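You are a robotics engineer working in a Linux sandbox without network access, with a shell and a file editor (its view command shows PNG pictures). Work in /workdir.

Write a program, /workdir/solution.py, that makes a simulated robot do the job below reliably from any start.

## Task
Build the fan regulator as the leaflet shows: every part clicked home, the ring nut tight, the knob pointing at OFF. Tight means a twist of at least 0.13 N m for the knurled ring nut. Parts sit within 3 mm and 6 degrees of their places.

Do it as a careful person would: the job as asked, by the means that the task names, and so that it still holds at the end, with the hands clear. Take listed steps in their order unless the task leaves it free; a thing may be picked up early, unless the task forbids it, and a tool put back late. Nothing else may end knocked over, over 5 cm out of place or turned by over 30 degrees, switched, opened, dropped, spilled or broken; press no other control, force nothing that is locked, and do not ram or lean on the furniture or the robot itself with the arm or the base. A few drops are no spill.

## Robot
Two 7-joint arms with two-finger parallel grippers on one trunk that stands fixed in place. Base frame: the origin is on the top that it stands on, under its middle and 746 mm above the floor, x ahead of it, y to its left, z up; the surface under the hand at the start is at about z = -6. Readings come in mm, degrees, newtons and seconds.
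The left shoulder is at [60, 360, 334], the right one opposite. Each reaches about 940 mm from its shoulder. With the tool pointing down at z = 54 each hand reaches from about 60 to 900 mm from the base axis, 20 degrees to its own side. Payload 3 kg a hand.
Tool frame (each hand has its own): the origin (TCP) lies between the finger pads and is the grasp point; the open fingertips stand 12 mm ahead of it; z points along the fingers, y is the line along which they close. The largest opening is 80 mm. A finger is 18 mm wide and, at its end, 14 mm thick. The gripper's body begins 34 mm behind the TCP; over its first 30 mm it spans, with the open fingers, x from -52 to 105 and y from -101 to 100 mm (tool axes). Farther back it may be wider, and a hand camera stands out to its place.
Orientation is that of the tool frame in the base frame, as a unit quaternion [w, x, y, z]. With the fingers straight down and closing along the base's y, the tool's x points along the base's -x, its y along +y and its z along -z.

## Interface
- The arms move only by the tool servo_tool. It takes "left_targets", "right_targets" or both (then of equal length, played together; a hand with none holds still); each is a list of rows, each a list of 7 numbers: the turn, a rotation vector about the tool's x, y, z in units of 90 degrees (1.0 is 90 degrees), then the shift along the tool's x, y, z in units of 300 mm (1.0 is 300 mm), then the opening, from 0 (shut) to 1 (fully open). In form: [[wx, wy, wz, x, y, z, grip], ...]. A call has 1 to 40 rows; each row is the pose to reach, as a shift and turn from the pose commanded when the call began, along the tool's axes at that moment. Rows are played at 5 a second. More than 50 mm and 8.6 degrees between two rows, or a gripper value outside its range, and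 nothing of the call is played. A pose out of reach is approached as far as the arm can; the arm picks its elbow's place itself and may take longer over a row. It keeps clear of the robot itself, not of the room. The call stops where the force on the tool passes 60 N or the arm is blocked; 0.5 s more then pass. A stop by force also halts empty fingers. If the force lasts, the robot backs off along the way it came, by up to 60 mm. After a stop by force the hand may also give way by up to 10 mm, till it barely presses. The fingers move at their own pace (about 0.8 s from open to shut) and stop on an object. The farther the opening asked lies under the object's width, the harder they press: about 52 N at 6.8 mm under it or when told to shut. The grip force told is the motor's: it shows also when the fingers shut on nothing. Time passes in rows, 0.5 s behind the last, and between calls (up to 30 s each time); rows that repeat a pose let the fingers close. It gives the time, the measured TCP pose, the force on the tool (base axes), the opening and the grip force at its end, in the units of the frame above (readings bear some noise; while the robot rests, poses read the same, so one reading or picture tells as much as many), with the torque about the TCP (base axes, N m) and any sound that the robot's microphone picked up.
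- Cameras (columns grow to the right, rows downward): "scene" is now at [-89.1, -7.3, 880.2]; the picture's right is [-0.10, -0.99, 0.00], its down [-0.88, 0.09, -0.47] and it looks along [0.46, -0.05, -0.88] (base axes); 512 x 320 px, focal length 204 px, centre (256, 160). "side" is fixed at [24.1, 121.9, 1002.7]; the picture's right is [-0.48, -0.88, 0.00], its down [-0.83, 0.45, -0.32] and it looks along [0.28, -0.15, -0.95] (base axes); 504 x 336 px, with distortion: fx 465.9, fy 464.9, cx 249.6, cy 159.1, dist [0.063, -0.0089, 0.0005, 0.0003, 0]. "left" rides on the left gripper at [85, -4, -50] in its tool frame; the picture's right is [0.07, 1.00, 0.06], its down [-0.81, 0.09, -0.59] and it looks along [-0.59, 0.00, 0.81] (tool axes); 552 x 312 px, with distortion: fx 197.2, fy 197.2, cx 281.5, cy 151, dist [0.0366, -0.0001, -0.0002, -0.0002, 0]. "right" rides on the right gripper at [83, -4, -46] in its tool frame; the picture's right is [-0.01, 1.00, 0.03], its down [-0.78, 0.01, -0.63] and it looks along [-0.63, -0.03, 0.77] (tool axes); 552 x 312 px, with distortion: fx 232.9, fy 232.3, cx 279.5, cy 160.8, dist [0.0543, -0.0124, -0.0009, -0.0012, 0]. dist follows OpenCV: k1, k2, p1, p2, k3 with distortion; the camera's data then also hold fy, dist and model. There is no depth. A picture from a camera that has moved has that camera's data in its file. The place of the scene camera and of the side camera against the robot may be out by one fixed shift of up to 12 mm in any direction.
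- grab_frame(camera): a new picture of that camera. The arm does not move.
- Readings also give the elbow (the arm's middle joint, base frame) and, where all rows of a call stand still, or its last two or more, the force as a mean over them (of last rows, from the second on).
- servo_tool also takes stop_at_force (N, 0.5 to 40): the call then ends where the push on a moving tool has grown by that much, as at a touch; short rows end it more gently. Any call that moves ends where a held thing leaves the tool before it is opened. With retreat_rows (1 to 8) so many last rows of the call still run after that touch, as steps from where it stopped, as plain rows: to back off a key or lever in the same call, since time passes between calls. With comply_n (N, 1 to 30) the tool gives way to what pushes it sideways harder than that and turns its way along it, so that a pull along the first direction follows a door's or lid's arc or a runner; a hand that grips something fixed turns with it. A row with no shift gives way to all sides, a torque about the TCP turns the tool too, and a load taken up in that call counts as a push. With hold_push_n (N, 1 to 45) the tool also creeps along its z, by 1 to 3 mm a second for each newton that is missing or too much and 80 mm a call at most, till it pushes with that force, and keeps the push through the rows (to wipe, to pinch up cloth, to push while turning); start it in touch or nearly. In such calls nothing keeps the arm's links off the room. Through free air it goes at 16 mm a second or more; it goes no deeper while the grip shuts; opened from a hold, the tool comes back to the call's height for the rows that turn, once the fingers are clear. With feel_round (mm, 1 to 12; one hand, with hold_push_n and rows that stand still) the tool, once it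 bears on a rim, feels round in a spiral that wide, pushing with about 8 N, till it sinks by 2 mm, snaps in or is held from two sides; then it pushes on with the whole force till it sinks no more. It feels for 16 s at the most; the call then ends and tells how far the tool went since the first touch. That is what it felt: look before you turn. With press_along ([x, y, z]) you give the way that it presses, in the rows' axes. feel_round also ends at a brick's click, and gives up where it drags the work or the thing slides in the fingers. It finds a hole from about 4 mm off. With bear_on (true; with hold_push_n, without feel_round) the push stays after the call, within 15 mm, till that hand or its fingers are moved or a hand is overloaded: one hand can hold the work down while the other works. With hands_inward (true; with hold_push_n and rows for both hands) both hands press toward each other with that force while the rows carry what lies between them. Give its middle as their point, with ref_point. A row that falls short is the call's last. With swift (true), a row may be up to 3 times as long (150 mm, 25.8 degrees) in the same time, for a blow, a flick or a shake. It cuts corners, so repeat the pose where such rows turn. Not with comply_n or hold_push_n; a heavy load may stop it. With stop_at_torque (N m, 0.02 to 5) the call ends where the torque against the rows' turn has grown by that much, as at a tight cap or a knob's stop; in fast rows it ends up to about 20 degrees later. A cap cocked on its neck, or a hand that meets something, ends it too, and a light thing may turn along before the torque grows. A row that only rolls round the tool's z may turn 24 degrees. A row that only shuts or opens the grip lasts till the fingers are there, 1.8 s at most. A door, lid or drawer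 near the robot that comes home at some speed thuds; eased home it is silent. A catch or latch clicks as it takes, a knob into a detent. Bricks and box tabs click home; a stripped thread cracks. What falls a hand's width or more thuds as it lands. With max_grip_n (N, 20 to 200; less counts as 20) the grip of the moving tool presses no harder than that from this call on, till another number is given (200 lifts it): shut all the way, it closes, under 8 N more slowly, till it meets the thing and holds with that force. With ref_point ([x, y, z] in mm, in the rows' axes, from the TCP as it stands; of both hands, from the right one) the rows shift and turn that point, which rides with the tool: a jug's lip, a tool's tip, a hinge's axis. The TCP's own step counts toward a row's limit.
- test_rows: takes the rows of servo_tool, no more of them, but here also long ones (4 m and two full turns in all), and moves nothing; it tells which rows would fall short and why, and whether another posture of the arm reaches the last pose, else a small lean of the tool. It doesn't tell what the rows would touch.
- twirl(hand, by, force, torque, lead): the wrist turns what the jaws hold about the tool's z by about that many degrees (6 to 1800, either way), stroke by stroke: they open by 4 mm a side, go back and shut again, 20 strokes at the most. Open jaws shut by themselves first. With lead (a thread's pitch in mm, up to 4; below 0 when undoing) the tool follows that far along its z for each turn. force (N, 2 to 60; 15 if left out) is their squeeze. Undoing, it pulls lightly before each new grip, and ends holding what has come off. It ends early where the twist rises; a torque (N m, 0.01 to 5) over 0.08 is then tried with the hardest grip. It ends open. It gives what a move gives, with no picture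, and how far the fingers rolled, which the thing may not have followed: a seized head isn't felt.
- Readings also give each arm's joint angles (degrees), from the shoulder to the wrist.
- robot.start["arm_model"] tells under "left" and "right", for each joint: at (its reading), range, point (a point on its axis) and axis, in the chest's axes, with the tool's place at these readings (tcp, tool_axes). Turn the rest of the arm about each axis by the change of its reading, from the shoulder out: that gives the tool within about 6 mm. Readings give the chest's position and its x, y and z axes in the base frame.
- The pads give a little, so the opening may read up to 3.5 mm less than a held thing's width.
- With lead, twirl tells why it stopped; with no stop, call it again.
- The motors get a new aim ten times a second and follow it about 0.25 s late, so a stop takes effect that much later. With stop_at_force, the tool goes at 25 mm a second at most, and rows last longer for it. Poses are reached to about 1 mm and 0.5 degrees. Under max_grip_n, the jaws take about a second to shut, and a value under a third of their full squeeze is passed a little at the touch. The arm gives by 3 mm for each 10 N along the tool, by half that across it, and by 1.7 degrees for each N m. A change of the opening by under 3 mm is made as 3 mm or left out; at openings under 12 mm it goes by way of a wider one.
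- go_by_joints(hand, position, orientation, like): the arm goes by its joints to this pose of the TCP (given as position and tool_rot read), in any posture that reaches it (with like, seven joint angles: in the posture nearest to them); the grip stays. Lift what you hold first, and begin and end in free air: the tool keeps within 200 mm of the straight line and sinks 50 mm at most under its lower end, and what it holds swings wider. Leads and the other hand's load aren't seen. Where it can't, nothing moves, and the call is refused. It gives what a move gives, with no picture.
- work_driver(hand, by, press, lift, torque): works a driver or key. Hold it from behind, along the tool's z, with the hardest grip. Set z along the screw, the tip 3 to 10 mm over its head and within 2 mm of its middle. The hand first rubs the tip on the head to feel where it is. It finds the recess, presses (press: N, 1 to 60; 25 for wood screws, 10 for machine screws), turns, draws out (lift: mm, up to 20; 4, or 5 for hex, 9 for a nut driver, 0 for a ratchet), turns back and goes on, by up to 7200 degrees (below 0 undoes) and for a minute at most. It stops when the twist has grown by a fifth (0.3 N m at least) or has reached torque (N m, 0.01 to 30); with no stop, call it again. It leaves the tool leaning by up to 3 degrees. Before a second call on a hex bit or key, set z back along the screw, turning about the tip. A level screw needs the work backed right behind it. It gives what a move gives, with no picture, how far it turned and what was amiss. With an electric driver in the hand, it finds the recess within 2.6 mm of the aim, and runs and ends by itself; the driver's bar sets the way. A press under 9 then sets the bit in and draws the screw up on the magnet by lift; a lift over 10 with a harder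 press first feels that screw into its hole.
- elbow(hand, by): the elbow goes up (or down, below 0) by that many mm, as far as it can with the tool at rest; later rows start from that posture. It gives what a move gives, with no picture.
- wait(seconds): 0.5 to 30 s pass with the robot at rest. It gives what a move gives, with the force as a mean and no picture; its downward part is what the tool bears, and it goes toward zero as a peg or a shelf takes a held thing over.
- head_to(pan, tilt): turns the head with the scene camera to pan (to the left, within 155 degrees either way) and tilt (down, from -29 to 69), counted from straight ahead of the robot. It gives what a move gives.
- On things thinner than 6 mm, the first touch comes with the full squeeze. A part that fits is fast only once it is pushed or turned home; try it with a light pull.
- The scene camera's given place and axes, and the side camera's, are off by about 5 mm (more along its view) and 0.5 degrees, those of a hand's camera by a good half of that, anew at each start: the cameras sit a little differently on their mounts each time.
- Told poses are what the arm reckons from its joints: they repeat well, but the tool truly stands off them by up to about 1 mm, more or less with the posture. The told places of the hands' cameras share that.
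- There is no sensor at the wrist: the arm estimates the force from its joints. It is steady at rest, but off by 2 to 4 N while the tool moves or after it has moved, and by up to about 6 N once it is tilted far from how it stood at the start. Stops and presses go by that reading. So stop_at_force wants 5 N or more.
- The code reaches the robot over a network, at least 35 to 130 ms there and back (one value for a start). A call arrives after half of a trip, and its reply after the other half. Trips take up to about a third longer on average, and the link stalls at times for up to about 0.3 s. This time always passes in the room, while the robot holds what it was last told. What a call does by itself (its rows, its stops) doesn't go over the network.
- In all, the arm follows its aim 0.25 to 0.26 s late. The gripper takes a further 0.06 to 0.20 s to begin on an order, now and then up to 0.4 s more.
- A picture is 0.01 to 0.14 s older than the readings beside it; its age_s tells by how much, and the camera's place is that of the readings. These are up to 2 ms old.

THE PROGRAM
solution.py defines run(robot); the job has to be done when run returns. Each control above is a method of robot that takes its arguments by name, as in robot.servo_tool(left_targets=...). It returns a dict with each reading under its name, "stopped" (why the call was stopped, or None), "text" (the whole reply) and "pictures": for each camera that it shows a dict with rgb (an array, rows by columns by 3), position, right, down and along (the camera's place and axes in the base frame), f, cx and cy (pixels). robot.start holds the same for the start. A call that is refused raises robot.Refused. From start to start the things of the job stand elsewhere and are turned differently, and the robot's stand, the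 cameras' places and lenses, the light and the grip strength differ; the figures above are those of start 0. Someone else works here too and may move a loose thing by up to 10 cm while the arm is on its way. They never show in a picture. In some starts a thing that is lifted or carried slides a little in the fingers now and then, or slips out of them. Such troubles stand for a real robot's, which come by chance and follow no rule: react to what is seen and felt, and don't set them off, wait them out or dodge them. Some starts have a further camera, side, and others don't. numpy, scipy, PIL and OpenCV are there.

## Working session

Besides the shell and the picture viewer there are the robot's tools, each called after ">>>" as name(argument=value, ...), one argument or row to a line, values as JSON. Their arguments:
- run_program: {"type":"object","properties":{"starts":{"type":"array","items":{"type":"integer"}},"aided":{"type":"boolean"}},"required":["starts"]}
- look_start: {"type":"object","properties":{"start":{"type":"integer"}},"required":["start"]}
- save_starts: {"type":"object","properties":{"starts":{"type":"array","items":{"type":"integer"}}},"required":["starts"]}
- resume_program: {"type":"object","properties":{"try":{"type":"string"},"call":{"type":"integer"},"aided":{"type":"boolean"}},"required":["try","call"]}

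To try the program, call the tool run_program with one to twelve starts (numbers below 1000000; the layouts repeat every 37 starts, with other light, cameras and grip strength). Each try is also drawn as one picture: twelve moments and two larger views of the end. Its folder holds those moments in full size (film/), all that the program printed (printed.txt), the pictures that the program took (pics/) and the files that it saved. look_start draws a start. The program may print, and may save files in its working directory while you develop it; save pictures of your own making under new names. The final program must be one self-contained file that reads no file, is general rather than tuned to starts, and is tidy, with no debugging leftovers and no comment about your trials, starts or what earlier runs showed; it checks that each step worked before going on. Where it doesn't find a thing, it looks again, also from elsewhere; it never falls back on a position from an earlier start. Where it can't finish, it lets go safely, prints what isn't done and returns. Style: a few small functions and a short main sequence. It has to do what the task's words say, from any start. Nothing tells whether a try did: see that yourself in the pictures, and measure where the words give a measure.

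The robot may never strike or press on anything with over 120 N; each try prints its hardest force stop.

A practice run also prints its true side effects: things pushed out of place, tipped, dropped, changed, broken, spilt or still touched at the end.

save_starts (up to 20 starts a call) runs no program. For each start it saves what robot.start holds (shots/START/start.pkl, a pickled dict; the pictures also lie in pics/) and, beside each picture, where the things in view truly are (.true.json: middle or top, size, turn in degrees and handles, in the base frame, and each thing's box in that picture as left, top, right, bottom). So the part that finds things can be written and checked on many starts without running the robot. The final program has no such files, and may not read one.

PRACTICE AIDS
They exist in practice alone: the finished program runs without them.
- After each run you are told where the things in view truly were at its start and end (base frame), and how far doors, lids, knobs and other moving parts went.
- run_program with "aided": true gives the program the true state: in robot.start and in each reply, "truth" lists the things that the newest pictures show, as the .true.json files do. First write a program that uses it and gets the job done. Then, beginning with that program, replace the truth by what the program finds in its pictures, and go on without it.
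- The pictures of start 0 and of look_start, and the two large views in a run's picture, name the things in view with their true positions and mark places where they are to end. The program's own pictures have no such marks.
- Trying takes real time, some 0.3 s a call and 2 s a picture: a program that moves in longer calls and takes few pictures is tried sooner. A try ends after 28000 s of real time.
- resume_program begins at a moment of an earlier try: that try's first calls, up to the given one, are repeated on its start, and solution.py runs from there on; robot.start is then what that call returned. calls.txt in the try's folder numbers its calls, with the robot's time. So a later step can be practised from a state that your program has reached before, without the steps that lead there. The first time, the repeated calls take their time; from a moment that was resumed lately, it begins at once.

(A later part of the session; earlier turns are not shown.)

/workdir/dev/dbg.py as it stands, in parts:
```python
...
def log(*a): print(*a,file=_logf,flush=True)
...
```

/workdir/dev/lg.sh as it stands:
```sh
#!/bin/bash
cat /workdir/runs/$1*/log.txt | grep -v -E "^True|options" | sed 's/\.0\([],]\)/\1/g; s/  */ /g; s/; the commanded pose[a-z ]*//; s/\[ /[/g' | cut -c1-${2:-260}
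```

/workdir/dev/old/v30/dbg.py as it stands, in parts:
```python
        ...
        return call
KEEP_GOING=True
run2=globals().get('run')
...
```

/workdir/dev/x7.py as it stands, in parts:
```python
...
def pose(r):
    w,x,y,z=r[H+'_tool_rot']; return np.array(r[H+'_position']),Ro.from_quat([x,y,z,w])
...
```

>>> run_program(
  starts=[29,30,31,32,33,34,35,36,37,1,6,25],
  aided=true,
)

```text
start 29: the program ran to its end; ended at 2106 s after 1168 calls; force stops 0; side effects: none; picture: runs/045_start29/film.png
truly, at the start (base frame, mm): dial plate middle [374.0, -209.0, 19.0], turned -160.0 degrees; circuit board middle [334.0, 269.0, 20.0], turned 82.0 degrees; rotary switch middle [210.0, -96.0, 18.0], turned -81.0 degrees; large capacitor middle [301.0, 359.0, 11.0], turned -87.0 degrees; medium capacitor middle [385.0, 70.0, 10.0], turned -66.0 degrees; small capacitor middle [389.0, 288.0, 9.0], turned 163.0 degrees; ceramic resistor middle [310.0, -170.0, 10.0], turned -148.0 degrees; terminal block middle [146.0, 22.0, -1.0], turned 115.0 degrees; regulator cover middle [363.0, -77.0, 22.0], turned 53.0 degrees; regulator knob middle [173.0, -148.0, 3.0], turned 124.0 degrees; fan regulator leaflet middle [555.0, 107.0, 127.0], turned -88.0 degrees; yellow link lead middle [251.0, -463.0, -4.0]; yellow link plug middle [171.0, -421.0, -1.0], turned 102.0 degrees; yellow link plug middle [182.0, -508.0, -1.0], turned 81.0 degrees; regulator base middle [306.0, 63.0, 15.0], turned -87.0 degrees; regulator kit board middle [296.0, 62.0, 6.0], turned -87.0 degrees
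truly, at the end (base frame, mm): dial plate middle [307.0, 64.0, 46.0], turned -86.0 degrees; circuit board middle [307.0, 64.0, 20.0], turned -87.0 degrees; rotary switch middle [307.0, 64.0, 44.0], turned -87.0 degrees; large capacitor middle [305.0, 90.0, 29.0], turned 93.0 degrees; medium capacitor middle [304.0, 107.0, 28.0], turned -88.0 degrees; small capacitor middle [308.0, 40.0, 27.0], turned 91.0 degrees; ceramic resistor middle [309.0, 28.0, 27.0], turned -87.0 degrees; terminal block middle [309.0, 15.0, 27.0], turned 92.0 degrees; regulator cover middle [307.0, 64.0, 30.0], turned -87.0 degrees; knurled ring nut middle [307.0, 64.0, 52.0], turned -7.0 degrees; regulator knob middle [307.0, 64.0, 66.0], turned -87.0 degrees
Looking again: the part can't be carried there.
Looking again: the part can't be carried there.

start 30: the program ran to its end; ended at 1690 s after 909 calls; force stops 1, the hardest at 60 N; side effects: none; picture: runs/045_start30/film.png
truly, at the start (base frame, mm): dial plate middle [433.0, -216.0, 20.0], turned -12.0 degrees; circuit board middle [337.0, 247.0, 21.0], turned -76.0 degrees; rotary switch middle [202.0, 286.0, 19.0], turned 101.0 degrees; large capacitor middle [168.0, 273.0, 12.0], turned 173.0 degrees; medium capacitor middle [400.0, 24.0, 11.0], turned -27.0 degrees; small capacitor middle [381.0, 79.0, 11.0], turned -176.0 degrees; ceramic resistor middle [258.0, -197.0, 11.0], turned -150.0 degrees; terminal block middle [472.0, -253.0, 11.0], turned 52.0 degrees; regulator cover middle [405.0, -125.0, 23.0], turned -162.0 degrees; knurled ring nut middle [325.0, -289.0, 10.0], turned -74.0 degrees; regulator knob middle [199.0, -56.0, 9.0], turned -59.0 degrees; fan regulator leaflet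 middle [600.0, -15.0, 128.0], turned -79.0 degrees; yellow link lead middle [372.0, -494.0, -3.0]; yellow link plug middle [292.0, -463.0, 0.0], turned 108.0 degrees; regulator base middle [335.0, 36.0, 16.0], turned -80.0 degrees; regulator kit board middle [326.0, 35.0, 7.0], turned -80.0 degrees
truly, at the end (base frame, mm): dial plate middle [337.0, 36.0, 45.0], turned -79.0 degrees; circuit board middle [336.0, 36.0, 21.0], turned -80.0 degrees; rotary switch middle [336.0, 36.0, 44.0], turned -80.0 degrees; large capacitor middle [332.0, 61.0, 29.0], turned 100.0 degrees; medium capacitor middle [329.0, 77.0, 28.0], turned -79.0 degrees; small capacitor middle [341.0, 13.0, 27.0], turned 101.0 degrees; ceramic resistor middle [343.0, 2.0, 28.0], turned -79.0 degrees; terminal block middle [345.0, -11.0, 28.0], turned -80.0 degrees; regulator cover middle [336.0, 36.0, 31.0], turned -79.0 degrees; knurled ring nut middle [336.0, 36.0, 51.0], turned -50.0 degrees; regulator knob middle [336.0, 36.0, 65.0], turned -78.0 degrees

start 31: the program ran to its end; ended at 1541 s after 858 calls; force stops 0; side effects: none; picture: runs/045_start31/film.png
truly, at the start (base frame, mm): dial plate middle [461.0, -278.0, 20.0], turned -173.0 degrees; circuit board middle [334.0, 189.0, 21.0], turned 108.0 degrees; rotary switch middle [235.0, -89.0, 19.0], turned -79.0 degrees; large capacitor middle [214.0, 65.0, 12.0], turned 93.0 degrees; medium capacitor middle [253.0, 139.0, 11.0], turned 151.0 degrees; small capacitor middle [407.0, 134.0, 10.0], turned -95.0 degrees; ceramic resistor middle [479.0, -330.0, 10.0], turned -32.0 degrees; terminal block middle [378.0, -283.0, 11.0], turned 41.0 degrees; regulator cover middle [438.0, -171.0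, 23.0], turned 101.0 degrees; knurled ring nut middle [297.0, -329.0, 10.0], turned 89.0 degrees; regulator knob middle [301.0, -153.0, 15.0], turned -83.0 degrees; fan regulator leaflet middle [578.0, 81.0, 127.0], turned -78.0 degrees; yellow link lead middle [370.0, -513.0, -4.0]; yellow link plug middle [288.0, -538.0, -1.0], turned 117.0 degrees; regulator base middle [342.0, -23.0, 16.0], turned -76.0 degrees; regulator kit board middle [333.0, -25.0, 6.0], turned -76.0 degrees
truly, at the end (base frame, mm): dial plate middle [344.0, -24.0, 46.0], turned -76.0 degrees; circuit board middle [343.0, -24.0, 21.0], turned -76.0 degrees; rotary switch middle [343.0, -24.0, 44.0], turned -75.0 degrees; large capacitor middle [337.0, 2.0, 29.0], turned -76.0 degrees; medium capacitor middle [333.0, 19.0, 28.0], turned -76.0 degrees; small capacitor middle [349.0, -46.0, 27.0], turned -75.0 degrees; ceramic resistor middle [352.0, -58.0, 28.0], turned -76.0 degrees; terminal block middle [355.0, -71.0, 28.0], turned 105.0 degrees; regulator cover middle [343.0, -24.0, 31.0], turned -76.0 degrees; knurled ring nut middle [343.0, -24.0, 52.0], turned -61.0 degrees; regulator knob middle [343.0, -24.0, 66.0], turned -75.0 degrees

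start 32: the program ran to its end; ended at 1868 s after 1061 calls; force stops 1, the hardest at 61 N; side effects: none; picture: runs/045_start32/film.png
truly, at the start (base frame, mm): dial plate middle [317.0, -359.0, 22.0], turned -172.0 degrees; circuit board middle [418.0, 117.0, 22.0], turned -88.0 degrees; rotary switch middle [348.0, 221.0, 21.0], turned -37.0 degrees; large capacitor middle [273.0, 156.0, 14.0], turned -163.0 degrees; medium capacitor middle [183.0, -223.0, 13.0], turned -39.0 degrees; small capacitor middle [375.0, 28.0, 12.0], turned 46.0 degrees; ceramic resistor middle [178.0, -172.0, 12.0], turned 173.0 degrees; terminal block middle [389.0, -98.0, 13.0], turned 166.0 degrees; regulator cover middle [326.0, -241.0, 25.0], turned 50.0 degrees; knurled ring nut middle [222.0, -342.0, 12.0], turned 92.0 degrees; regulator knob middle [166.0, -103.0, 5.0], turned -100.0 degrees; fan regulator leaflet middle [560.0, -159.0, 129.0], turned -100.0 degrees; yellow link lead middle [130.0, -571.0, -2.0]; yellow link plug middle [63.0, -607.0, 1.0], turned 87.0 degrees; regulator base middle [330.0, -77.0, 18.0], turned -103.0 degrees; regulator kit board middle [321.0, -75.0, 8.0], turned -103.0 degrees
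truly, at the end (base frame, mm): dial plate middle [329.0, -77.0, 48.0], turned -103.0 degrees; circuit board middle [330.0, -77.0, 23.0], turned -103.0 degrees; rotary switch middle [330.0, -77.0, 46.0], turned 77.0 degrees; large capacitor middle [335.0, -51.0, 31.0], turned 77.0 degrees; medium capacitor middle [339.0, -34.0, 30.0], turned 77.0 degrees; small capacitor middle [325.0, -99.0, 29.0], turned 77.0 degrees; ceramic resistor middle [322.0, -111.0, 29.0], turned 77.0 degrees; terminal block middle [319.0, -124.0, 29.0], turned -103.0 degrees; regulator cover middle [330.0, -77.0, 32.0], turned -103.0 degrees; knurled ring nut middle [330.0, -77.0, 54.0], turned 127.0 degrees; regulator knob middle [330.0, -77.0, 68.0], turned -103.0 degrees

start 33: the program ran to its end; ended at 1723 s after 944 calls; force stops 0; side effects: none; picture: runs/045_start33/film.png
truly, at the start (base frame, mm): dial plate middle [375.0, -261.0, 19.0], turned 154.0 degrees; circuit board middle [398.0, 207.0, 20.0], turned -103.0 degrees; rotary switch middle [212.0, -192.0, 18.0], turned 137.0 degrees; large capacitor middle [267.0, 120.0, 12.0], turned -157.0 degrees; medium capacitor middle [474.0, 36.0, 0.0], turned 58.0 degrees; small capacitor middle [400.0, 101.0, 10.0], turned 87.0 degrees; ceramic resistor middle [188.0, -6.0, -1.0], turned 35.0 degrees; terminal block middle [429.0, -261.0, 11.0], turned -128.0 degrees; regulator cover middle [434.0, -74.0, 22.0], turned -71.0 degrees; knurled ring nut middle [234.0, -386.0, -2.0], turned 79.0 degrees; regulator knob middle [193.0, -89.0, 3.0], turned -91.0 degrees; fan regulator leaflet middle [586.0, -2.0, 127.0], turned -94.0 degrees; regulator base middle [342.0, 5.0, 16.0], turned -94.0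 degrees; regulator kit board middle [333.0, 6.0, 6.0], turned -94.0 degrees; yellow link lead middle [209.0, -454.0, -3.0]
truly, at the end (base frame, mm): dial plate middle [341.0, 5.0, 45.0], turned -95.0 degrees; circuit board middle [342.0, 5.0, 20.0], turned -94.0 degrees; rotary switch middle [342.0, 5.0, 44.0], turned 86.0 degrees; large capacitor middle [343.0, 31.0, 28.0], turned -94.0 degrees; medium capacitor middle [345.0, 48.0, 28.0], turned 86.0 degrees; small capacitor middle [340.0, -17.0, 27.0], turned -94.0 degrees; ceramic resistor middle [340.0, -29.0, 27.0], turned 87.0 degrees; terminal block middle [339.0, -42.0, 27.0], turned -93.0 degrees; regulator cover middle [342.0, 5.0, 30.0], turned -94.0 degrees; knurled ring nut middle [342.0, 5.0, 51.0], turned 88.0 degrees; regulator knob middle [342.0, 5.0, 64.0], turned -94.0 degrees
Looking again: the arm was stopped on its way.

start 34: the program ran to its end; ended at 1943 s after 1097 calls; force stops 0; side effects: none; picture: runs/045_start34/film.png
truly, at the start (base frame, mm): dial plate middle [402.0, -171.0, 24.0], turned -180.0 degrees; circuit board middle [419.0, 306.0, 25.0], turned -94.0 degrees; rotary switch middle [278.0, 149.0, 23.0], turned -62.0 degrees; large capacitor middle [454.0, 389.0, 16.0], turned -17.0 degrees; medium capacitor middle [337.0, 241.0, 15.0], turned -20.0 degrees; small capacitor middle [309.0, 342.0, 14.0], turned -118.0 degrees; ceramic resistor middle [201.0, 16.0, 4.0], turned -120.0 degrees; terminal block middle [445.0, -215.0, 15.0], turned -110.0 degrees; regulator cover middle [310.0, -97.0, 27.0], turned 165.0 degrees; knurled ring nut middle [247.0, -178.0, 14.0], turned 74.0 degrees; regulator knob middle [264.0, 57.0,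 19.0], turned -174.0 degrees; fan regulator leaflet middle [613.0, 34.0, 132.0], turned -94.0 degrees; regulator base middle [370.0, 103.0, 20.0], turned -93.0 degrees; yellow link lead middle [395.0, 636.0, 1.0]; regulator kit board middle [360.0, 103.0, 11.0], turned -93.0 degrees
truly, at the end (base frame, mm): dial plate middle [370.0, 103.0, 49.0], turned -92.0 degrees; circuit board middle [370.0, 103.0, 25.0], turned -92.0 degrees; rotary switch middle [370.0, 103.0, 48.0], turned -92.0 degrees; large capacitor middle [371.0, 128.0, 33.0], turned 89.0 degrees; medium capacitor middle [372.0, 145.0, 32.0], turned 87.0 degrees; small capacitor middle [369.0, 81.0, 31.0], turned 88.0 degrees; ceramic resistor middle [368.0, 69.0, 31.0], turned -92.0 degrees; terminal block middle [368.0, 56.0, 31.0], turned 88.0 degrees; regulator cover middle [370.0, 103.0, 34.0], turned -92.0 degrees; knurled ring nut middle [370.0, 103.0, 55.0], turned 143.0 degrees; regulator knob middle [370.0, 103.0, 68.0], turned -92.0 degrees
Looking again: the arm was stopped on its way.
Looking again: the circuit board is not where it seemed to be.
Looking again: the circuit board is not where it seemed to be.
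Looking again: the rotary switch is not where it seemed to be.

start 35: the program ran to its end; ended at 2029 s after 1140 calls; force stops 0; side effects: none; picture: runs/045_start35/film.png
truly, at the start (base frame, mm): dial plate middle [383.0, -288.0, 18.0], turned -7.0 degrees; circuit board middle [424.0, 195.0, 19.0], turned 73.0 degrees; rotary switch middle [208.0, 45.0, 5.0], turned 173.0 degrees; large capacitor middle [534.0, 238.0, -2.0], turned -149.0 degrees; medium capacitor middle [358.0, 130.0, 9.0], turned 33.0 degrees; small capacitor middle [398.0, 108.0, 8.0], turned 131.0 degrees; ceramic resistor middle [290.0, -11.0, 8.0], turned 0.0 degrees; terminal block middle [468.0, -353.0, 0.0], turned -45.0 degrees; regulator cover middle [400.0, -114.0, 21.0], turned 11.0 degrees; knurled ring nut middle [178.0, -259.0, -4.0], turned -23.0 degrees; regulator knob middle [206.0, -45.0, 1.0], turned 55.0 degrees; fan regulator leaflet middle [599.0, -78.0, 125.0], turned -97.0 degrees; regulator base middle [364.0, -8.0, 14.0], turned -96.0 degrees; regulator kit board middle [354.0, -7.0, 4.0], turned -96.0 degrees
truly, at the end (base frame, mm): dial plate middle [365.0, -8.0, 44.0], turned -96.0 degrees; circuit board middle [365.0, -8.0, 19.0], turned -96.0 degrees; rotary switch middle [365.0, -8.0, 43.0], turned -96.0 degrees; large capacitor middle [368.0, 19.0, 27.0], turned 84.0 degrees; medium capacitor middle [370.0, 36.0, 26.0], turned 84.0 degrees; small capacitor middle [362.0, -31.0, 25.0], turned 84.0 degrees; ceramic resistor middle [361.0, -43.0, 26.0], turned 84.0 degrees; terminal block middle [359.0, -56.0, 26.0], turned 84.0 degrees; regulator cover middle [365.0, -8.0, 29.0], turned -96.0 degrees; knurled ring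 nut middle [365.0, -8.0, 50.0], turned 23.0 degrees; regulator knob middle [365.0, -8.0, 64.0], turned -98.0 degrees
Looking again: the arm was stopped on its way.
Looking again: the rotary switch is not where it seemed to be.
Looking again: the part can't be carried there.

start 36: the program ran to its end; ended at 1830 s after 1028 calls; force stops 1, the hardest at 60 N; side effects: none; picture: runs/045_start36/film.png
truly, at the start (base frame, mm): dial plate middle [417.0, -243.0, 17.0], turned -172.0 degrees; circuit board middle [367.0, 246.0, 18.0], turned 83.0 degrees; rotary switch middle [246.0, 288.0, 16.0], turned 1.0 degrees; large capacitor middle [267.0, 363.0, 10.0], turned 97.0 degrees; medium capacitor middle [411.0, 115.0, 9.0], turned 94.0 degrees; small capacitor middle [462.0, 194.0, -4.0], turned -175.0 degrees; ceramic resistor middle [208.0, -129.0, -4.0], turned -147.0 degrees; terminal block middle [409.0, -334.0, -3.0], turned -178.0 degrees; regulator cover middle [386.0, -142.0, 21.0], turned 142.0 degrees; knurled ring nut middle [234.0, -267.0, 2.0], turned 91.0 degrees; regulator knob middle [266.0, -16.0, 13.0], turned 140.0 degrees; fan regulator leaflet middle [601.0, 14.0, 125.0], turned -87.0 degrees; yellow link lead middle [352.0, -499.0, -6.0]; yellow link plug middle [273.0, -490.0, -3.0], turned 95.0 degrees; regulator base middle [346.0, 28.0, 14.0], turned -85.0 degrees; regulator kit board middle [336.0, 27.0, 4.0], turned -85.0 degrees
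truly, at the end (base frame, mm): dial plate middle [347.0, 29.0, 44.0], turned -84.0 degrees; circuit board middle [347.0, 29.0, 19.0], turned -85.0 degrees; rotary switch middle [347.0, 29.0, 43.0], turned -84.0 degrees; large capacitor middle [344.0, 55.0, 27.0], turned 96.0 degrees; medium capacitor middle [343.0, 73.0, 26.0], turned 95.0 degrees; small capacitor middle [349.0, 5.0, 25.0], turned -84.0 degrees; ceramic resistor middle [350.0, -7.0, 25.0], turned -84.0 degrees; regulator cover middle [347.0, 29.0, 29.0], turned -85.0 degrees; knurled ring nut middle [347.0, 29.0, 50.0], turned -89.0 degrees; regulator knob middle [347.0, 29.0, 64.0], turned -84.0 degrees
Looking again: the knob is not where it seemed to be.

start 37: the program ran to its end; ended at 1610 s after 907 calls; force stops 0; side effects: none; picture: runs/045_start37/film.png
truly, at the start (base frame, mm): dial plate middle [422.0, -267.0, 18.0], turned -12.0 degrees; circuit board middle [364.0, 197.0, 18.0], turned -101.0 degrees; rotary switch middle [226.0, 281.0, 17.0], turned -117.0 degrees; large capacitor middle [297.0, 293.0, 10.0], turned -107.0 degrees; medium capacitor middle [318.0, -100.0, 9.0], turned -39.0 degrees; small capacitor middle [478.0, -59.0, 0.0], turned -16.0 degrees; ceramic resistor middle [287.0, -17.0, 9.0], turned -24.0 degrees; terminal block middle [467.0, -368.0, -2.0], turned -140.0 degrees; regulator cover middle [380.0, -181.0, 21.0], turned 16.0 degrees; knurled ring nut middle [241.0, -378.0, -3.0], turned 78.0 degrees; regulator knob middle [268.0, -56.0, 13.0], turned -100.0 degrees; fan regulator leaflet middle [595.0, 94.0, 126.0], turned -84.0 degrees; regulator base middle [352.0, -7.0, 14.0], turned -84.0 degrees; regulator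 kit board middle [342.0, -8.0, 5.0], turned -84.0 degrees; yellow link lead middle [349.0, -523.0, -5.0]
truly, at the end (base frame, mm): dial plate middle [352.0, -7.0, 43.0], turned -83.0 degrees; circuit board middle [352.0, -8.0, 19.0], turned -84.0 degrees; rotary switch middle [352.0, -8.0, 41.0], turned 96.0 degrees; large capacitor middle [349.0, 17.0, 27.0], turned 97.0 degrees; medium capacitor middle [348.0, 34.0, 26.0], turned 96.0 degrees; small capacitor middle [354.0, -30.0, 25.0], turned -84.0 degrees; ceramic resistor middle [356.0, -41.0, 25.0], turned -84.0 degrees; terminal block middle [357.0, -54.0, 25.0], turned 96.0 degrees; regulator cover middle [352.0, -8.0, 28.0], turned -84.0 degrees; knurled ring nut middle [352.0, -8.0, 48.0], turned 28.0 degrees; regulator knob middle [352.0, -8.0, 62.0], turned -83.0 degrees
Looking again: the large capacitor is not where it seemed to be.

start 1: the program ran to its end; ended at 1598 s after 895 calls; force stops 0; side effects: none; picture: runs/045_start1/film.png
truly, at the start (base frame, mm): dial plate middle [440.0, -347.0, 22.0], turned -172.0 degrees; circuit board middle [367.0, 117.0, 23.0], turned -84.0 degrees; rotary switch middle [184.0, 208.0, 21.0], turned -165.0 degrees; large capacitor middle [230.0, 46.0, 15.0], turned -132.0 degrees; medium capacitor middle [364.0, 19.0, 14.0], turned -154.0 degrees; small capacitor middle [406.0, -34.0, 13.0], turned 18.0 degrees; ceramic resistor middle [243.0, -81.0, 13.0], turned -38.0 degrees; terminal block middle [246.0, -211.0, 14.0], turned -170.0 degrees; regulator cover middle [471.0, -205.0, 25.0], turned 74.0 degrees; knurled ring nut middle [301.0, -372.0, 12.0], turned 68.0 degrees; regulator knob middle [302.0, -244.0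, 17.0], turned -66.0 degrees; fan regulator leaflet middle [612.0, -84.0, 130.0], turned -84.0 degrees; regulator base middle [358.0, -90.0, 18.0], turned -83.0 degrees; regulator kit board middle [348.0, -91.0, 9.0], turned -83.0 degrees
truly, at the end (base frame, mm): dial plate middle [358.0, -90.0, 48.0], turned -83.0 degrees; circuit board middle [358.0, -90.0, 23.0], turned -82.0 degrees; rotary switch middle [358.0, -90.0, 46.0], turned 98.0 degrees; large capacitor middle [354.0, -65.0, 31.0], turned 98.0 degrees; medium capacitor middle [352.0, -48.0, 30.0], turned -82.0 degrees; small capacitor middle [361.0, -113.0, 29.0], turned -82.0 degrees; ceramic resistor middle [362.0, -124.0, 30.0], turned -82.0 degrees; terminal block middle [364.0, -137.0, 30.0], turned -83.0 degrees; regulator cover middle [358.0, -90.0, 33.0], turned -82.0 degrees; knurled ring nut middle [358.0, -90.0, 54.0], turned -56.0 degrees; regulator knob middle [358.0, -90.0, 67.0], turned -85.0 degrees

start 6: the program ran to its end; ended at 1588 s after 920 calls; force stops 1, the hardest at 62 N; side effects: none; picture: runs/045_start6/film.png
truly, at the start (base frame, mm): dial plate middle [362.0, -90.0, 19.0], turned -165.0 degrees; circuit board middle [347.0, 386.0, 20.0], turned -72.0 degrees; rotary switch middle [238.0, 340.0, 18.0], turned 46.0 degrees; large capacitor middle [351.0, 501.0, 11.0], turned 39.0 degrees; medium capacitor middle [373.0, 270.0, 10.0], turned 173.0 degrees; small capacitor middle [378.0, 303.0, 9.0], turned -112.0 degrees; ceramic resistor middle [192.0, 11.0, 10.0], turned 173.0 degrees; regulator cover middle [361.0, 60.0, 22.0], turned 4.0 degrees; knurled ring nut middle [177.0, -98.0, -2.0], turned -88.0 degrees; regulator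 knob middle [149.0, 36.0, 3.0], turned 165.0 degrees; fan regulator leaflet middle [557.0, 176.0, 127.0], turned -91.0 degrees; regulator base middle [309.0, 181.0, 15.0], turned -89.0 degrees
truly, at the end (base frame, mm): dial plate middle [311.0, 183.0, 44.0], turned -89.0 degrees; circuit board middle [310.0, 183.0, 20.0], turned -89.0 degrees; rotary switch middle [310.0, 183.0, 43.0], turned -88.0 degrees; large capacitor middle [310.0, 208.0, 28.0], turned -89.0 degrees; medium capacitor middle [309.0, 225.0, 27.0], turned -90.0 degrees; small capacitor middle [311.0, 160.0, 26.0], turned 89.0 degrees; ceramic resistor middle [311.0, 149.0, 26.0], turned -89.0 degrees; terminal block middle [311.0, 136.0, 26.0], turned 91.0 degrees; regulator cover middle [310.0, 183.0, 29.0], turned -89.0 degrees; knurled ring nut middle [310.0, 183.0, 50.0], turned -73.0 degrees; regulator knob middle [310.0, 183.0, 63.0], turned -88.0 degrees

start 25: the program ran to its end; ended at 8545 s after 3998 calls; force stops 1, the hardest at 82 N; side effects: none; picture: runs/045_start25/film.png
truly, at the start (base frame, mm): dial plate middle [393.0, -255.0, 24.0], turned 25.0 degrees; circuit board middle [369.0, 219.0, 24.0], turned 94.0 degrees; rotary switch middle [302.0, 277.0, 23.0], turned -19.0 degrees; large capacitor middle [217.0, 261.0, 16.0], turned 32.0 degrees; medium capacitor middle [308.0, -276.0, 15.0], turned 150.0 degrees; small capacitor middle [456.0, 172.0, 3.0], turned 65.0 degrees; ceramic resistor middle [182.0, -177.0, 3.0], turned 13.0 degrees; terminal block middle [435.0, -2.0, 15.0], turned 7.0 degrees; regulator cover middle [348.0, -152.0, 27.0], turned 178.0 degrees; knurled ring nut middle [210.0, -337.0, 2.0], turned -20.0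 degrees; regulator knob middle [230.0, -59.0, 19.0], turned 132.0 degrees; fan regulator leaflet middle [589.0, 66.0, 132.0], turned -91.0 degrees; yellow link lead middle [305.0, -526.0, 3.0]; regulator base middle [337.0, 12.0, 20.0], turned -89.0 degrees; yellow link plug middle [230.0, -532.0, 4.0], turned 92.0 degrees; regulator kit board middle [327.0, 12.0, 10.0], turned -89.0 degrees
truly, at the end (base frame, mm): dial plate middle [283.0, 25.0, 16.0], turned -179.0 degrees; circuit board middle [339.0, 13.0, 25.0], turned -89.0 degrees; rotary switch middle [268.0, 126.0, 20.0], turned -89.0 degrees; large capacitor middle [338.0, 39.0, 33.0], turned 91.0 degrees; medium capacitor middle [338.0, 56.0, 32.0], turned 92.0 degrees; small capacitor middle [339.0, -10.0, 31.0], turned 91.0 degrees; ceramic resistor middle [339.0, -21.0, 31.0], turned -89.0 degrees; terminal block middle [340.0, -34.0, 31.0], turned 92.0 degrees; regulator cover middle [339.0, 13.0, 34.0], turned -89.0 degrees; knurled ring nut middle [329.0, -139.0, 20.0], turned 30.0 degrees; regulator knob middle [337.0, 12.0, 56.0], turned -88.0 degrees
Looking again: the rotary switch is not where it seemed to be.
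Looking again: the ring nut is not where it seemed to be.
```

```bash
cd /workdir/dev; cat > ev.sh <<'E'
#!/bin/bash
for d in /workdir/runs/$1*; do echo "== $(basename $d)"; grep -E "stopped|PARK BY|DRAG|FINGERTIPS|pop|thud|crack|GAVE|NOT FITTED|FAILED|Trace|CLINGS|missed|refused" $d/log.txt | sed 's/\.0\([],]\)/\1/g; s/  */ /g; s/; the commanded pose[a-z ]*//; s/\[ /[/g' | cut -c1-170 | head -${2:-14}; done
E
chmod +x ev.sh; ./ev.sh 045
```

```text
== 045_start1
== 045_start25
 FAILED the rotary switch is not where it seemed to be t675 call 371
GAVE UP rotary switch
 NOT FITTED seated
 NOT FITTED UNSEATED
 NOT FITTED seated
 NOT FITTED seated
 NOT FITTED seated
 NOT FITTED seated
 NOT FITTED UNSEATED
 NOT FITTED UNSEATED
 NOT FITTED UNSEATED
 FAILED the ring nut is not where it seemed to be t7756 call 3454
GAVE UP ring nut
 NOT FITTED UNSEATED
== 045_start29
 FAILED the part can't be carried there t1197 call 680
 FAILED the part can't be carried there t1327 call 770
 PARK BY JOINTS right [240.4 -92.9 72.7] [-22. 9.7 66.2 166.3 -42.9 13.3 -153.6]
== 045_start30
 travel missed right [232.84 46.08 75.99] [235.1 43.8 164.2] [50.1 22.3 30.5 120.7 -37.6 87.7 -17.4] None
== 045_start31
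 twirl 11.0 f its thread and is still held [-0.7 -0.6 0.81] [-0.4 1.2 1.4] 18.1 pop 121 [[344, -24, 58], 167, 1, [54, 62]]
 twirl 300.0 [-0.5 1.2 -1.23] [-0.7 -0.1 0.7] 45.8 pop 122 [[343, -23, 57], -133, 0, [53, 61]]
 twirl 300.0 [-1.6 2. -1.42] [-0.3 0.6 0.6] 31.3 pop 123 [[343, -22, 56], -73, 0, [52, 59]]
 twirl 300.0 [-0.9 1.5 -1.32] [-0.9 -0.4 0.7] 25.8 pop 124 [[343, -22, 55], -13, 0, [51, 58]]
 twirl 300.0 [-0.9 1.4 -0.61] [-0.1 0.6 0. ] 48.2 pop 125 [[343, -22, 53], 47, 0, [50, 57]]
 twirl 102.0 t rose to the torque asked for [-1.8 0.9 0.7] [-0.6 1. 0.1] 10.1 pop 126 [[342, -23, 53], -62, 0, [49, 57]]
 twirl 2.0 t rose to the torque asked for [-0.3 0.2 0.01] [-1.2 1. 0.6] 11.4 pop 127 [[343, -23, 53], -62, 0, [49, 57]]
 inspect 128 q0.67/0.67 [0.1 -0. 2.2] [0.3 -0.3 0.8] pop err [0.3 0.2 0.4] tilt 0/0 yaw -13
 FINGERTIPS rotary switch
 FINGERTIPS dial plate
 NOT FITTED UNSEATED
== 045_start32
 NOT FITTED UNSEATED
 twirl 160.0 f its thread and is still held [-0.7 0.1 0.04] [-1.4 1.5 6.6] 33.0 pop 144 [[330, -77, 63], 75, 1, [59, 67]]
 twirl 300.0 [-0.8 0.7 -1.71] [-0.8 -0.1 2.9] 28.3 pop 145 [[330, -76, 62], 135, 0, [58, 66]]
 twirl 300.0 [0.4 -0.1 -0.91] [-0.9 1.5 2.7] 52.0 pop 146 [[331, -77, 61], -165, 0, [57, 64]]
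 twirl 300.0 [0.6 0. -1.4] [-0.2 -0.3 1.1] 32.8 pop 147 [[331, -76, 60], -105, 0, [56, 63]]
 twirl 300.0 [-0.3 0. -1.3] [0.1 -0.1 1.7] 27.8 pop 148 [[331, -77, 58], -45, 0, [55, 62]]
 twirl 300.0 [-0.1 -0.2 -1.49] [0.1 0. 3. ] 51.4 pop 149 [[330, -77, 57], 15, 0, [54, 61]]
 twirl 300.0 [-0.2 0. -0.89] [0.4 0.7 1.9] 32.7 pop 150 [[331, -77, 56], 75, 0, [52, 60]]
 twirl 300.0 [-0.6 -0.1 -1.18] [0. 0.3 2.2] 28.3 pop 151 [[330, -77, 55], 137, 0, [51, 58]]
 twirl 12.0 t rose to the torque asked for [-0.1 -0.1 0.14] [-0.3 0.4 1.9] 30.8 pop 152 [[330, -77, 55], 128, 0, [51, 58]]
 twirl 2.0 t rose to the torque asked for [0.7 1. 0.04] [-1.1 0.3 2.8] 33.0 pop 153 [[330, -77, 55], 126, 0, [51, 58]]
 inspect 154 q0.60/0.60 [0.1 -0.3 1.9] [0.6 0.3 0.9] pop err [0.8 -0.2 0.3] tilt 1/0 yaw 132
 FINGERTIPS rotary switch
 FINGERTIPS dial plate
== 045_start33
 stopped stopped in row 1 (left hand): the arm was blocked (arm near the other arm)[231.6 -224.2 88.4] [74.1 39.4 -0.5 95.5 0.1 64.4 67.6]
 FAILED the arm was stopped on its way t251 call 138
 DRAG left [0. 45. 0.] [1.05 -0.03 0.22] [-0.2 0.2 -0.7] 69
== 045_start34
 stopped stopped in row 8 (right hand): the held thing left the tool[371.4 103.4 77.2] [57.1 26.1 -0.9 125.2 0.5 28.7 -31.4]
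 FAILED the arm was stopped on its way t196 call 114
 FAILED the circuit board is not where it seemed to be t233 call 137
 FAILED the circuit board is not where it seemed to be t265 call 157
 FAILED the rotary switch is not where it seemed to be t458 call 273
 NOT FITTED UNSEATED
== 045_start35
 stopped stopped in row 8 (right hand): the held thing left the tool[303.2 215.1 74.1] [73.1 40.2 -9.2 98. 17.7 56.1 23.7]
 FAILED the arm was stopped on its way t271 call 155
 FAILED the rotary switch is not where it seemed to be t375 call 220
 FAILED the part can't be carried there t1592 call 944
== 045_start36
 twirl 170.0 f its thread and is still held [0.1 -0.4 -0.48] [-1.7 -0.8 0.1] 18.8 pop 136 [[347, 28, 57], -33, 180, [54, 61]]
 twirl 300.0 [-0.6 0.6 -0.79] [-0.4 -1. -1.4] 42.3 pop 137 [[346, 29, 56], 27, 180, [52, 60]]
 twirl 300.0 [-1.7 0.3 -1.07] [-0.7 -0.9 0.1] 21.3 pop 138 [[345, 29, 55], 87, 180, [51, 58]]
 twirl 300.0 [-0.7 0.4 -0.84] [-1.1 -0.5 1.2] 49.8 pop 139 [[346, 29, 54], 147, 180, [50, 57]]
 twirl 300.0 [-0.7 0.9 -1.02] [-1.3 -0.2 1. ] 36.7 pop 140 [[346, 29, 52], -154, 180, [49, 56]]
 twirl 263.0 t rose to the torque asked for [-0.5 -0.3 -1.33] [-2. -0.5 -0.3] 30.3 pop 141 [[346, 28, 51], -90, 180, [47, 55]]
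 twirl 2.0 t rose to the torque asked for [0.6 -0.4 0.37] [-0.8 -1.2 -0.2] 32.5 pop 142 [[346, 28, 51], -89, 180, [47, 55]]
 inspect 143 q0.74/0.74 [-0.1 -0. -0.2] [0.4 -0.3 0.4] pop err [0.2 -0. -1.8] tilt 1/180 yaw 5
 FINGERTIPS rotary switch
 FINGERTIPS dial plate
 FAILED the knob is not where it seemed to be t1679 call 927
== 045_start37
 put down CLINGS [0.15 0.11 8.11] [0.7 -2.5 0.7] 15.4
 FAILED the large capacitor is not where it seemed to be t630 call 395
== 045_start6
 PARK BY JOINTS right [317.5 230.1 93. ] [90.2 38.6 -25.6 104.7 23.9 42.3 51.4]
 twirl 60.0 f its thread and is still held [-2.6 2.7 0.27] [-0.8 1. 0.1] -0.6 pop 124 [[310, 181, 58], -72, 0, [55, 62]]
 twirl 300.0 [2. 2.5 -0.6] [-1. 0.3 0.7] 11.5 pop snap 125 [[310, 181, 57], -12, 0, [54, 61]]
 twirl 300.0 [2.3 2.8 -0.63] [-0.2 0. -0.8] -9.9 pop snap 126 [[310, 181, 56], 49, 0, [52, 59]]
 twirl 300.0 [1.2 2.6 -0.16] [0. 1.4 0.6] 1.0 pop snap 127 [[309, 181, 55], 107, 0, [51, 58]]
 twirl 300.0 [1.8 3.1 -0.89] [-1.5 1.3 0.6] 9.4 pop snap 128 [[309, 181, 54], 167, 0, [50, 57]]
 twirl 300.0 [2.5 2.8 -0.92] [-1.1 0.7 -0.9] -10.4 pop snap 129 [[310, 181, 52], -133, 0, [49, 56]]
 twirl 300.0 [1.8 2.9 -0.05] [-0.6 0.9 -0.3] 0.6 pop snap 130 [[310, 181, 51], -76, 0, [48, 55]]
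 twirl 300.0 [2.1 3. -1.28] [-0.6 0.6 0.1] 10.3 pop snap 131 [[309, 181, 50], -16, 0, [46, 54]]
 twirl 63.0 f its thread and is still held [2.1 2.6 -0.43] [-1.6 1.1 0. ] -4.0 pop snap 132 [[309, 181, 50], -64, 0, [46, 53]]
 twirl 2.0 t rose to the torque asked for [0.9 3.3 -0.53] [-0.9 0.7 -0.3] -6.6 pop snap 133 [[310, 181, 50], -70, 0, [46, 53]]
 twirl 12.0 t rose to the torque asked for [1.1 3.7 0.27] [0.1 0.2 0.5] 23.8 pop snap 134 [[310, 181, 50], -73, 0, [46, 53]]
 inspect 135 q0.64/0.64 [-0.1 -0.1 0.9] [-0.2 0.2 0.1] pop snap err [-1.2 0.5 -0.7] tilt 0/0 yaw -16
 FINGERTIPS rotary switch
```

```bash
cd /workdir/dev; sed -i 's/^KEEP_GOING=True/KEEP_GOING=False/' dbg.py; ./lg.sh 045_start25 150 | grep -v -E " short | stock [^r]|ELBOW" | sed -n '/^circuit/,/^small cap/p' | head -50; for s in 6 31 32 36; do echo == $s; ./lg.sh 045_start$s 110 | sed -n '/^rotary switch/,/^small cap/p' | grep -E "^ *press";  ./lg.sh 045_start$s 110 | sed -n '/^ring nut/,$p' | grep -E "^ *press|FINGER|inspect|FITTED"; done
```

```text
circuit board t140 call 90
 locate ['r20', 'r22'] q0.79 a0.90 err [-0. 0.1 0.4] tilt 0/0 yaw 0
 untwist right [32. -13. -16. 69. -4. 123. 14.] 
 picked left tilt 15->15 cost -7.4 FINAL w 44.4/45.4 t205 call 111
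 load 23 q0.74/0.74 [-0.23 -0.07 -0.51] [0.1 0.2 -0.1] err [-0.5 0.5 0.5] tilt 0/1 yaw -0
 host 1 q0.58/0.58 [0.1 -0.1] [0.1]
 touch [-0.3 0.2 6.8] [0.3 -0.1 -3.1] 24 err [-0.1 1.2 -6.3] tilt 0/0 yaw 0
 touch [0.1 -0.1 2. ] [0.9 1.8 -1.7] 25 err [-0.1 1.2 -1.3] tilt 0/0 yaw 0
 press 37.8/3 37.0/35 36.2/38 snap
 inspect 26 q0.90/0.90 [0.4 -0.8 -0.2] [-0.2 -0. -0. ] snap err [0.3 0.4 -0.5] tilt 0/0 yaw 0
 host 3 q0.89/0.89 [0.4 -0.8] [-0.]
 FITTED seated
rotary switch t252 call 144
 locate ['r29', 'r31'] q0.50 a0.98 err [-0.3 0.3 -0.2] tilt 107/107
 picked right tilt 25->50 cost -0.9 w 28.4/28.3 t293 call 167
 locate ['r32', 'r34'] q0.45 a1.00 err [0.3 -0.1 -0.3] tilt 106/107
 picked right tilt 25->50 cost -1.6 w 28.4/28.3 t341 call 193
 locate ['r35', 'r37'] q0.49 a0.98 err [0.2 0.2 0.1] tilt 107/107
 picked right tilt 25->50 cost -1.4 w 28.6/28.3 t393 call 219
 locate ['r38', 'r40'] q0.48 a0.99 err [-0.3 0.2 -0.5] tilt 107/107
 picked right tilt 25->50 cost -1.5 w 28.4/28.3 t441 call 246
 locate ['r41', 'r43'] q0.51 a0.98 err [0.2 0.5 -0.1] tilt 107/107
 picked right tilt 25->50 cost -1.5 w 28.4/28.3 t490 call 269
 locate ['r44', 'r46'] q0.48 a0.99 err [0.2 -0.1 -0.4] tilt 107/107
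 picked right tilt 25->50 cost -1.5 w 28.4/28.3 t535 call 294
 locate ['r47', 'r49'] q0.47 a0.98 err [-0.2 -0.4 0. ] tilt 107/107
 picked right tilt 25->50 cost -1.5 w 28.4/28.3 t586 call 319
 locate ['r50', 'r52'] q0.47 a0.99 err [-0.4 0.4 -0.3] tilt 107/107
 picked right tilt 25->50 cost -1.6 w 28.4/28.3 t637 call 349
 put down [-0.72 -0.78 0.11] [-1.4 -0.7 1.1] 28.4
 locate ['r53', 'r55'] q0.34 a0.94 err [2.4 -0.5 2.4] tilt 90/107
 FAILED the rotary switch is not where it seemed to be t675 call 371
 host 3 q0.86/0.86 [-0.1 0.1] [0.]
 locate ['r56', 'r58'] q0.22 a-1.00 err [54.5 20.1 27.8] tilt 0/107 yaw -61
 untwist right [40. -14. -22. 69. -6. 123. 16.] 
 stock rotary switch [0.17, 0.34] err [-0.8 0.2 -0.6] tilt 107/107
 stock ring nut [1.03, 0.03] err [-0.7 -0.3 1.4] tilt 0/0 yaw -40
 locate ['r67', 'r69'] q0.56 a0.93 err [-0.3 0.2 -0.4] tilt 107/107
 picked right tilt 25->50 cost -1.6 w 28.4/28.3 t811 call 447
 locate ['r70', 'r72'] q0.47 a1.00 err [0.1 0.4 -0.4] tilt 107/107
 picked right tilt 25->50 cost -1.5 w 28.4/28.3 t855 call 471
 locate ['r73', 'r75'] q0.50 a0.98 err [-0.5 0.1 0.1] tilt 107/107
 picked right tilt 25->50 cost -1.5 w 28.4/28.3 t906 call 497
 put down [0.61 -0.24 1. ] [-3.5 -1.2 2. ] 28.4
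GAVE UP rotary switch
small capacitor t924 call 509
== 6
 press snap
 inspect 135 q0.64/0.64 [-0.1 -0.1 0.9] [-0.2 0.2 0.1] pop snap err [-1.2 0.5 -0.7] tilt 0/0 yaw -16
 FINGERTIPS rotary switch
 press 78.4/6 78.2/49 78.1/54 NO CLICK
 FINGERTIPS dial plate
 press 57.8/5 57.7/45 57.6/49 NO CLICK
 FITTED seated
 press 70.3/8 69.7/28 68.9/32 snap
 inspect 143 q0.49/0.48 [-0. 0.1 -0.2] [-0. 0. 3.4] snap err [-0.4 0.5 -0.6] tilt 0/0 yaw -0
 NOT FITTED UNSEATED
 press snap
 inspect 149 q0.48/0.48 [-0. 0.4 -0.4] [-0. 0. -1.8] snap err [-0.3 0.6 -0.8] tilt 0/0 yaw -3
 FITTED seated
== 31
 press snap
 inspect 128 q0.67/0.67 [0.1 -0. 2.2] [0.3 -0.3 0.8] pop err [0.3 0.2 0.4] tilt 0/0 yaw -13
 FINGERTIPS rotary switch
 press 81.4/7 81.1/49 81.0/56 snap
 FINGERTIPS dial plate
 press 60.2/7 59.8/46 59.8/53 snap
 FITTED seated
 press 72.3/6 71.7/18 71.2/22 snap
 inspect 136 q0.59/0.59 [-0.2 0.2 -0.3] [-0. 0. -3.8] snap err [0.1 0.8 -0.4] tilt 0/0 yaw -2
 NOT FITTED UNSEATED
 press snap
 inspect 142 q0.60/0.60 [-0.1 0.1 -0.4] [-0. 0. -1.2] snap err [1.1 0.8 -0.5] tilt 0/0 yaw -2
 FITTED seated
== 32
 press 43.1/8 42.7/29 41.7/35 snap
 inspect 154 q0.60/0.60 [0.1 -0.3 1.9] [0.6 0.3 0.9] pop err [0.8 -0.2 0.3] tilt 1/0 yaw 132
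 FINGERTIPS rotary switch
 press 84.7/7 83.9/22 83.4/30 snap
 FINGERTIPS dial plate
 press 62.5/8 62.1/46 62.1/52 snap
 FITTED seated
 press 74.9/9 74.3/36 73.1/41 snap
 inspect 162 q0.52/0.52 [-0.1 0.1 -0.3] [-0. 0. -2.1] snap err [0.1 0.1 -0.2] tilt 0/0 yaw -2
 FITTED seated
== 36
 press 46.5/5 46.0/26 45.0/30 snap
 inspect 143 q0.74/0.74 [-0.1 -0. -0.2] [0.4 -0.3 0.4] pop err [0.2 -0. -1.8] tilt 1/180 yaw 5
 FINGERTIPS rotary switch
 press 81.1/6 80.6/19 79.9/23 snap
 FINGERTIPS dial plate
 press 58.7/6 58.1/42 58.1/51 snap
 FITTED seated
 press 70.6/5 70.1/38 68.6/43 snap
 inspect 165 q0.52/0.52 [-0.1 -0. -0.3] [-0. 0. -1.] snap err [-0.7 0.4 -0.1] tilt 0/0 yaw -2
 FITTED seated
```

```bash
cd /workdir/dev; ./lg.sh 045_start29 170 | grep -v -E " stock " | grep -B22 -m1 "FAILED" | awk '/ELBOW| short /{n++; if(n>5) next} {print}'; echo; ./lg.sh 045_start29 120 | grep -v -E " stock |ELBOW| short " | grep -A12 -m1 "FAILED"; echo;  ./lg.sh 045_start35 170 | grep -v -E " stock " | grep -B12 "carried" | awk '/ELBOW| short /{n++; if(n>4) next} {print}'; for s in 32 34; do echo; ./lg.sh 045_start$s 130 | grep -v -E " stock |ELBOW| short " | grep -B6 -A9 "UNSEATED"; done; echo;  ./lg.sh 045_start37 130 | grep -v -E " stock |ELBOW| short " | grep -B3 -A3 "CLINGS"
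```

```text
 locate ['r87', 'r89'] q0.62 a0.99 err [0.1 -0.5 0.4] tilt 90/90
 picked right tilt 25->50 cost -3.3 w 18.5/19.4 t1015 call 577
 locate ['r90', 'r92'] q0.61 a0.79 err [0.5 0.4 0.6] tilt 0/0 yaw -179
 picked right tilt 0->0 cost -7.7 FINAL w 18.5/19.4 t1065 call 603
 load 93 q0.61/0.60 [0. 0. 0.3] [-0. 0. 0.] err [0.2 0.4 -0.9] tilt 0/1 yaw -179
 host 1 q0.88/0.88 [0.3 -0.5] [-0.1]
 touch [0.1 0.2 1.2] [-0.2 -0.5 2.3] 94 err [0.1 0. -1.1] tilt 0/0 yaw -178
 press 40.9/8 40.6/19 39.6/25 snap
 host 3 q0.71/0.71 [0.1 0.5] [-0.1]
 inspect 95 q0.67/0.67 [0.1 -0.2 0.2] [0.1 -0.6 -0.4] snap err [0.1 0.4 0.2] tilt 1/0 yaw -180
 FITTED seated
ceramic resistor t1102 call 627
 locate ['l98', 'l100'] q0.85 a0.86 err [-0.8 -0. 0. ] tilt 90/90
 picked left tilt 0->0 cost 0.2 w 30.0/31.0 t1148 call 647
 locate ['l101', 'l103'] q0.86 a0.93 err [0. -0.2 0. ] tilt 90/90
 picked left tilt 50->-25 cost -2.8 w 30.0/31.0 t1196 call 673
 short left [265.3 -181.45 21.67] [71.37 44.98 0. 97.38 -8.83 61.76 -192.8 ] 33 row 2: the arm would meet the other arm; short by 19.0 mm and 0.0 degr
 short left [265.3 -181.45 21.67] [71.37 44.98 0. 97.38 -8.83 61.76 -192.8 ] 34 row 1: the arm would meet the other arm; short by 9.0 mm and 0.0 degre
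 short left [265.3 -181.45 21.67] [71.37 44.98 0. 97.38 -8.83 61.76 -192.8 ] 36 row 1: the arm would meet the other arm; short by 3.0 mm and 0.0 degre
 short left [265.3 -181.45 21.67] [71.37 44.98 0. 97.38 -8.83 61.76 -192.8 ] 33 row 2: the arm would meet the other arm; short by 19.0 mm and 0.0 degr
 short left [265.3 -181.45 21.67] [71.37 44.98 0. 97.38 -8.83 61.76 -192.8 ] 34 row 1: the arm would meet the other arm; short by 9.0 mm and 0.0 degre
 FAILED the part can't be carried there t1197 call 680

 FAILED the part can't be carried there t1197 call 680
 host 3 q0.80/0.80 [0.1 0.2] [-0.]
 locate ['l104', 'l106'] q0.30 a-1.00 err [63.5 105.2 15. ] tilt 0/90 yaw -93
 locate ['l115', 'l117'] q0.91 a0.96 err [-0.1 0.5 -0.1] tilt 90/90
 picked left tilt 50->-25 cost -2.8 w 30.0/31.0 t1325 call 763
 FAILED the part can't be carried there t1327 call 770
 host 3 q0.82/0.82 [0. 0.1] [0.]
 locate ['l118', 'l120'] q0.28 a-1.00 err [63.5 105.4 15. ] tilt 0/90 yaw -93
 untwist left [41. -14. -23. 69. -6. 123. 16.] 
 locate ['r129', 'r131'] q0.84 a0.90 err [0.3 0. -0.2] tilt 90/90
 PARK BY JOINTS right [240.4 -92.9 72.7] [-22. 9.7 66.2 166.3 -42.9 13.3 -153.6]
 untwist right [-78. 54. 137. 158. -36. 71. -154.] UNWIND ODD [-2.9 -2.3 12.1 48.2 0.6 133.7 9.8]
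 picked right tilt 0->-0 cost 0.1 w 14.5/15.5 t1455 call 848

 host 3 q0.75/0.75 [0.6 0.3] [-0.]
 inspect 150 q0.73/0.73 [-0.4 0.2 -0.1] [-0.1 -0.7 0. ] err [0.2 0.6 -0.5] tilt 1/0 yaw -0
 FITTED seated
ring nut t1495 call 895
 locate ['l153', 'l155'] q0.70 a0.99 err [0.6 0.6 -0. ] tilt 0/0 yaw -148
 picked left tilt 15->-15 cost -3.1 w 21.3/23.1 t1544 call 917
 locate ['l156', 'l158'] q0.90 a0.97 err [0.2 0.6 -0.2] tilt 0/0 yaw -89
 picked left tilt 0->-0 cost -7.6 FINAL w 21.3/23.1 t1590 call 943
 ELBOW left [-10.9 5.3 43.3 166.2 -19.7 10.6 -160. ] [365.29 -7.32 92.05] [50.27 14.83 0. 141.68 -0.05 23.46 0.06] [-68. -38. 125. 136. 60. 36. -41.]
 ELBOW left [-10.9 5.3 43.3 166.2 -19.7 10.6 -160. ] [365.29 -7.32 92.05] [50.27 14.83 0. 141.68 -0.05 23.46 0.06] [-59. -50. 115. 135. 71. 47. -47.]
 ELBOW left [-10.9 5.3 43.3 166.2 -19.7 10.6 -160. ] [365.29 -7.32 92.05] [50.27 14.83 0. 141.68 -0.05 23.46 0.06] [-59. -49. 116. 135. 71. 46. -46.]
 ELBOW left [-10.9 5.3 43.3 166.2 -19.7 10.6 -160. ] [365.29 -7.32 92.05] [50.27 14.83 0. 141.68 -0.05 23.46 0.06] [-52. -63. 108. 134. 81. 59. -50.]
 FAILED the part can't be carried there t1592 call 944

 load 126 q0.57/0.57 [-0.04 -0.02 -0.15] [0. 0. -0.] err [0.6 0.3 0.5] tilt 0/0 yaw -0
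 host 1 q0.93/0.93 [0.3 0.3] [-0.]
 touch [0.6 -0.2 0.2] [-0.6 0.2 3. ] 127 err [0.7 0.7 -0.2] tilt 0/0 yaw -0
 press 58.5/8 58.4/16 58.4/21 NO CLICK
 host 3 q0.79/0.79 [-0. -0.1] [-0.1]
 inspect 128 q0.76/0.77 [-1. -0.4 -0.3] [0.4 0.4 -3.4] err [0.6 0.1 -0.6] tilt 1/0 yaw 0
 NOT FITTED UNSEATED
 locate ['l131', 'l133'] q0.73 a0.27 err [0.2 0.1 -0.5] tilt 0/0 yaw 0
 picked left tilt 0->0 cost -7.6 FINAL w 51.1/52.0 t1411 call 841
 load 134 q0.61/0.61 [-0.07 -0.02 -0.48] [0.1 0.6 -0. ] err [0.2 0. 0.9] tilt 1/1 yaw -0
 host 1 q0.95/0.95 [-0. -0.] [-0.2]
 touch [-0.3 0.3 0.1] [-0.4 0.8 4.5] 135 err [-0.4 -0.4 -0.2] tilt 0/0 yaw -0
 press 58.7/9 58.7/17 58.7/22 NO CLICK
 host 3 q0.77/0.77 [0.1 -0.4] [-0.1]
 inspect 136 q0.79/0.79 [0.4 0.1 -0.4] [1.2 -0.7 0.6] err [0. 0.3 -0.7] tilt 1/0 yaw 0
 FITTED seated

 load 180 q0.66/0.66 [-0.44 0.01 0.41] [0. 2.2 -0.1] err [-0.4 0.7 0.1] tilt 2/0 yaw 2
 host 1 q0.95/0.95 [0.1 0.2] [0.1]
 touch [0.2 0.4 1.1] [0.3 -0.4 3.2] 181 err [-0.9 0.6 -1.6] tilt 0/2 yaw 2
 press 75.8/8 75.8/8 74.5/14 snap
 host 3 q0.84/0.85 [0.2 0. ] [-0.1]
 inspect 182 q0.48/0.49 [0.1 0.1 -0.6] [-0. 0. -3.3] snap err [-0.6 0.7 -0.1] tilt 0/0 yaw -2
 NOT FITTED UNSEATED
 locate ['l185', 'l187'] q0.50 a0.39 err [-0.9 0.5 -0.2] tilt 0/0 yaw -0
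 picked left tilt 0->0 cost -7.6 FINAL w 25.9/27.9 t1919 call 1080
 press 73.9/5 73.9/5 snap
 host 3 q0.89/0.89 [-0.1 0.2] [0.2]
 inspect 188 q0.48/0.48 [-0.2 -0.2 -0.2] [-0. 0. 0.2] snap err [-1. 0.6 0.2] tilt 0/0 yaw -0
 FITTED seated
real 2001 cpu 198 pics 191

small capacitor t385 call 234
 locate ['r42', 'r44'] q0.84 a0.93 err [-0.2 -0.6 -0.3] tilt 0/0 yaw 180
 picked right tilt 0->-0 cost -2.5 w 16.4/16.3 t413 call 252
 put down CLINGS [0.15 0.11 8.11] [0.7 -2.5 0.7] 15.4
 locate ['r45', 'r47'] q0.71 a0.92 err [-0.5 -0.2 -1.4] tilt 0/0 yaw 179
 picked right tilt 0->-0 cost -7.6 FINAL w 15.4/16.3 t454 call 281
 load 48 q0.71/0.71 [-0.01 0. 0.48] [0. 0.1 -0. ] err [-0.2 0.4 -0.6] tilt 0/0 yaw 179
```

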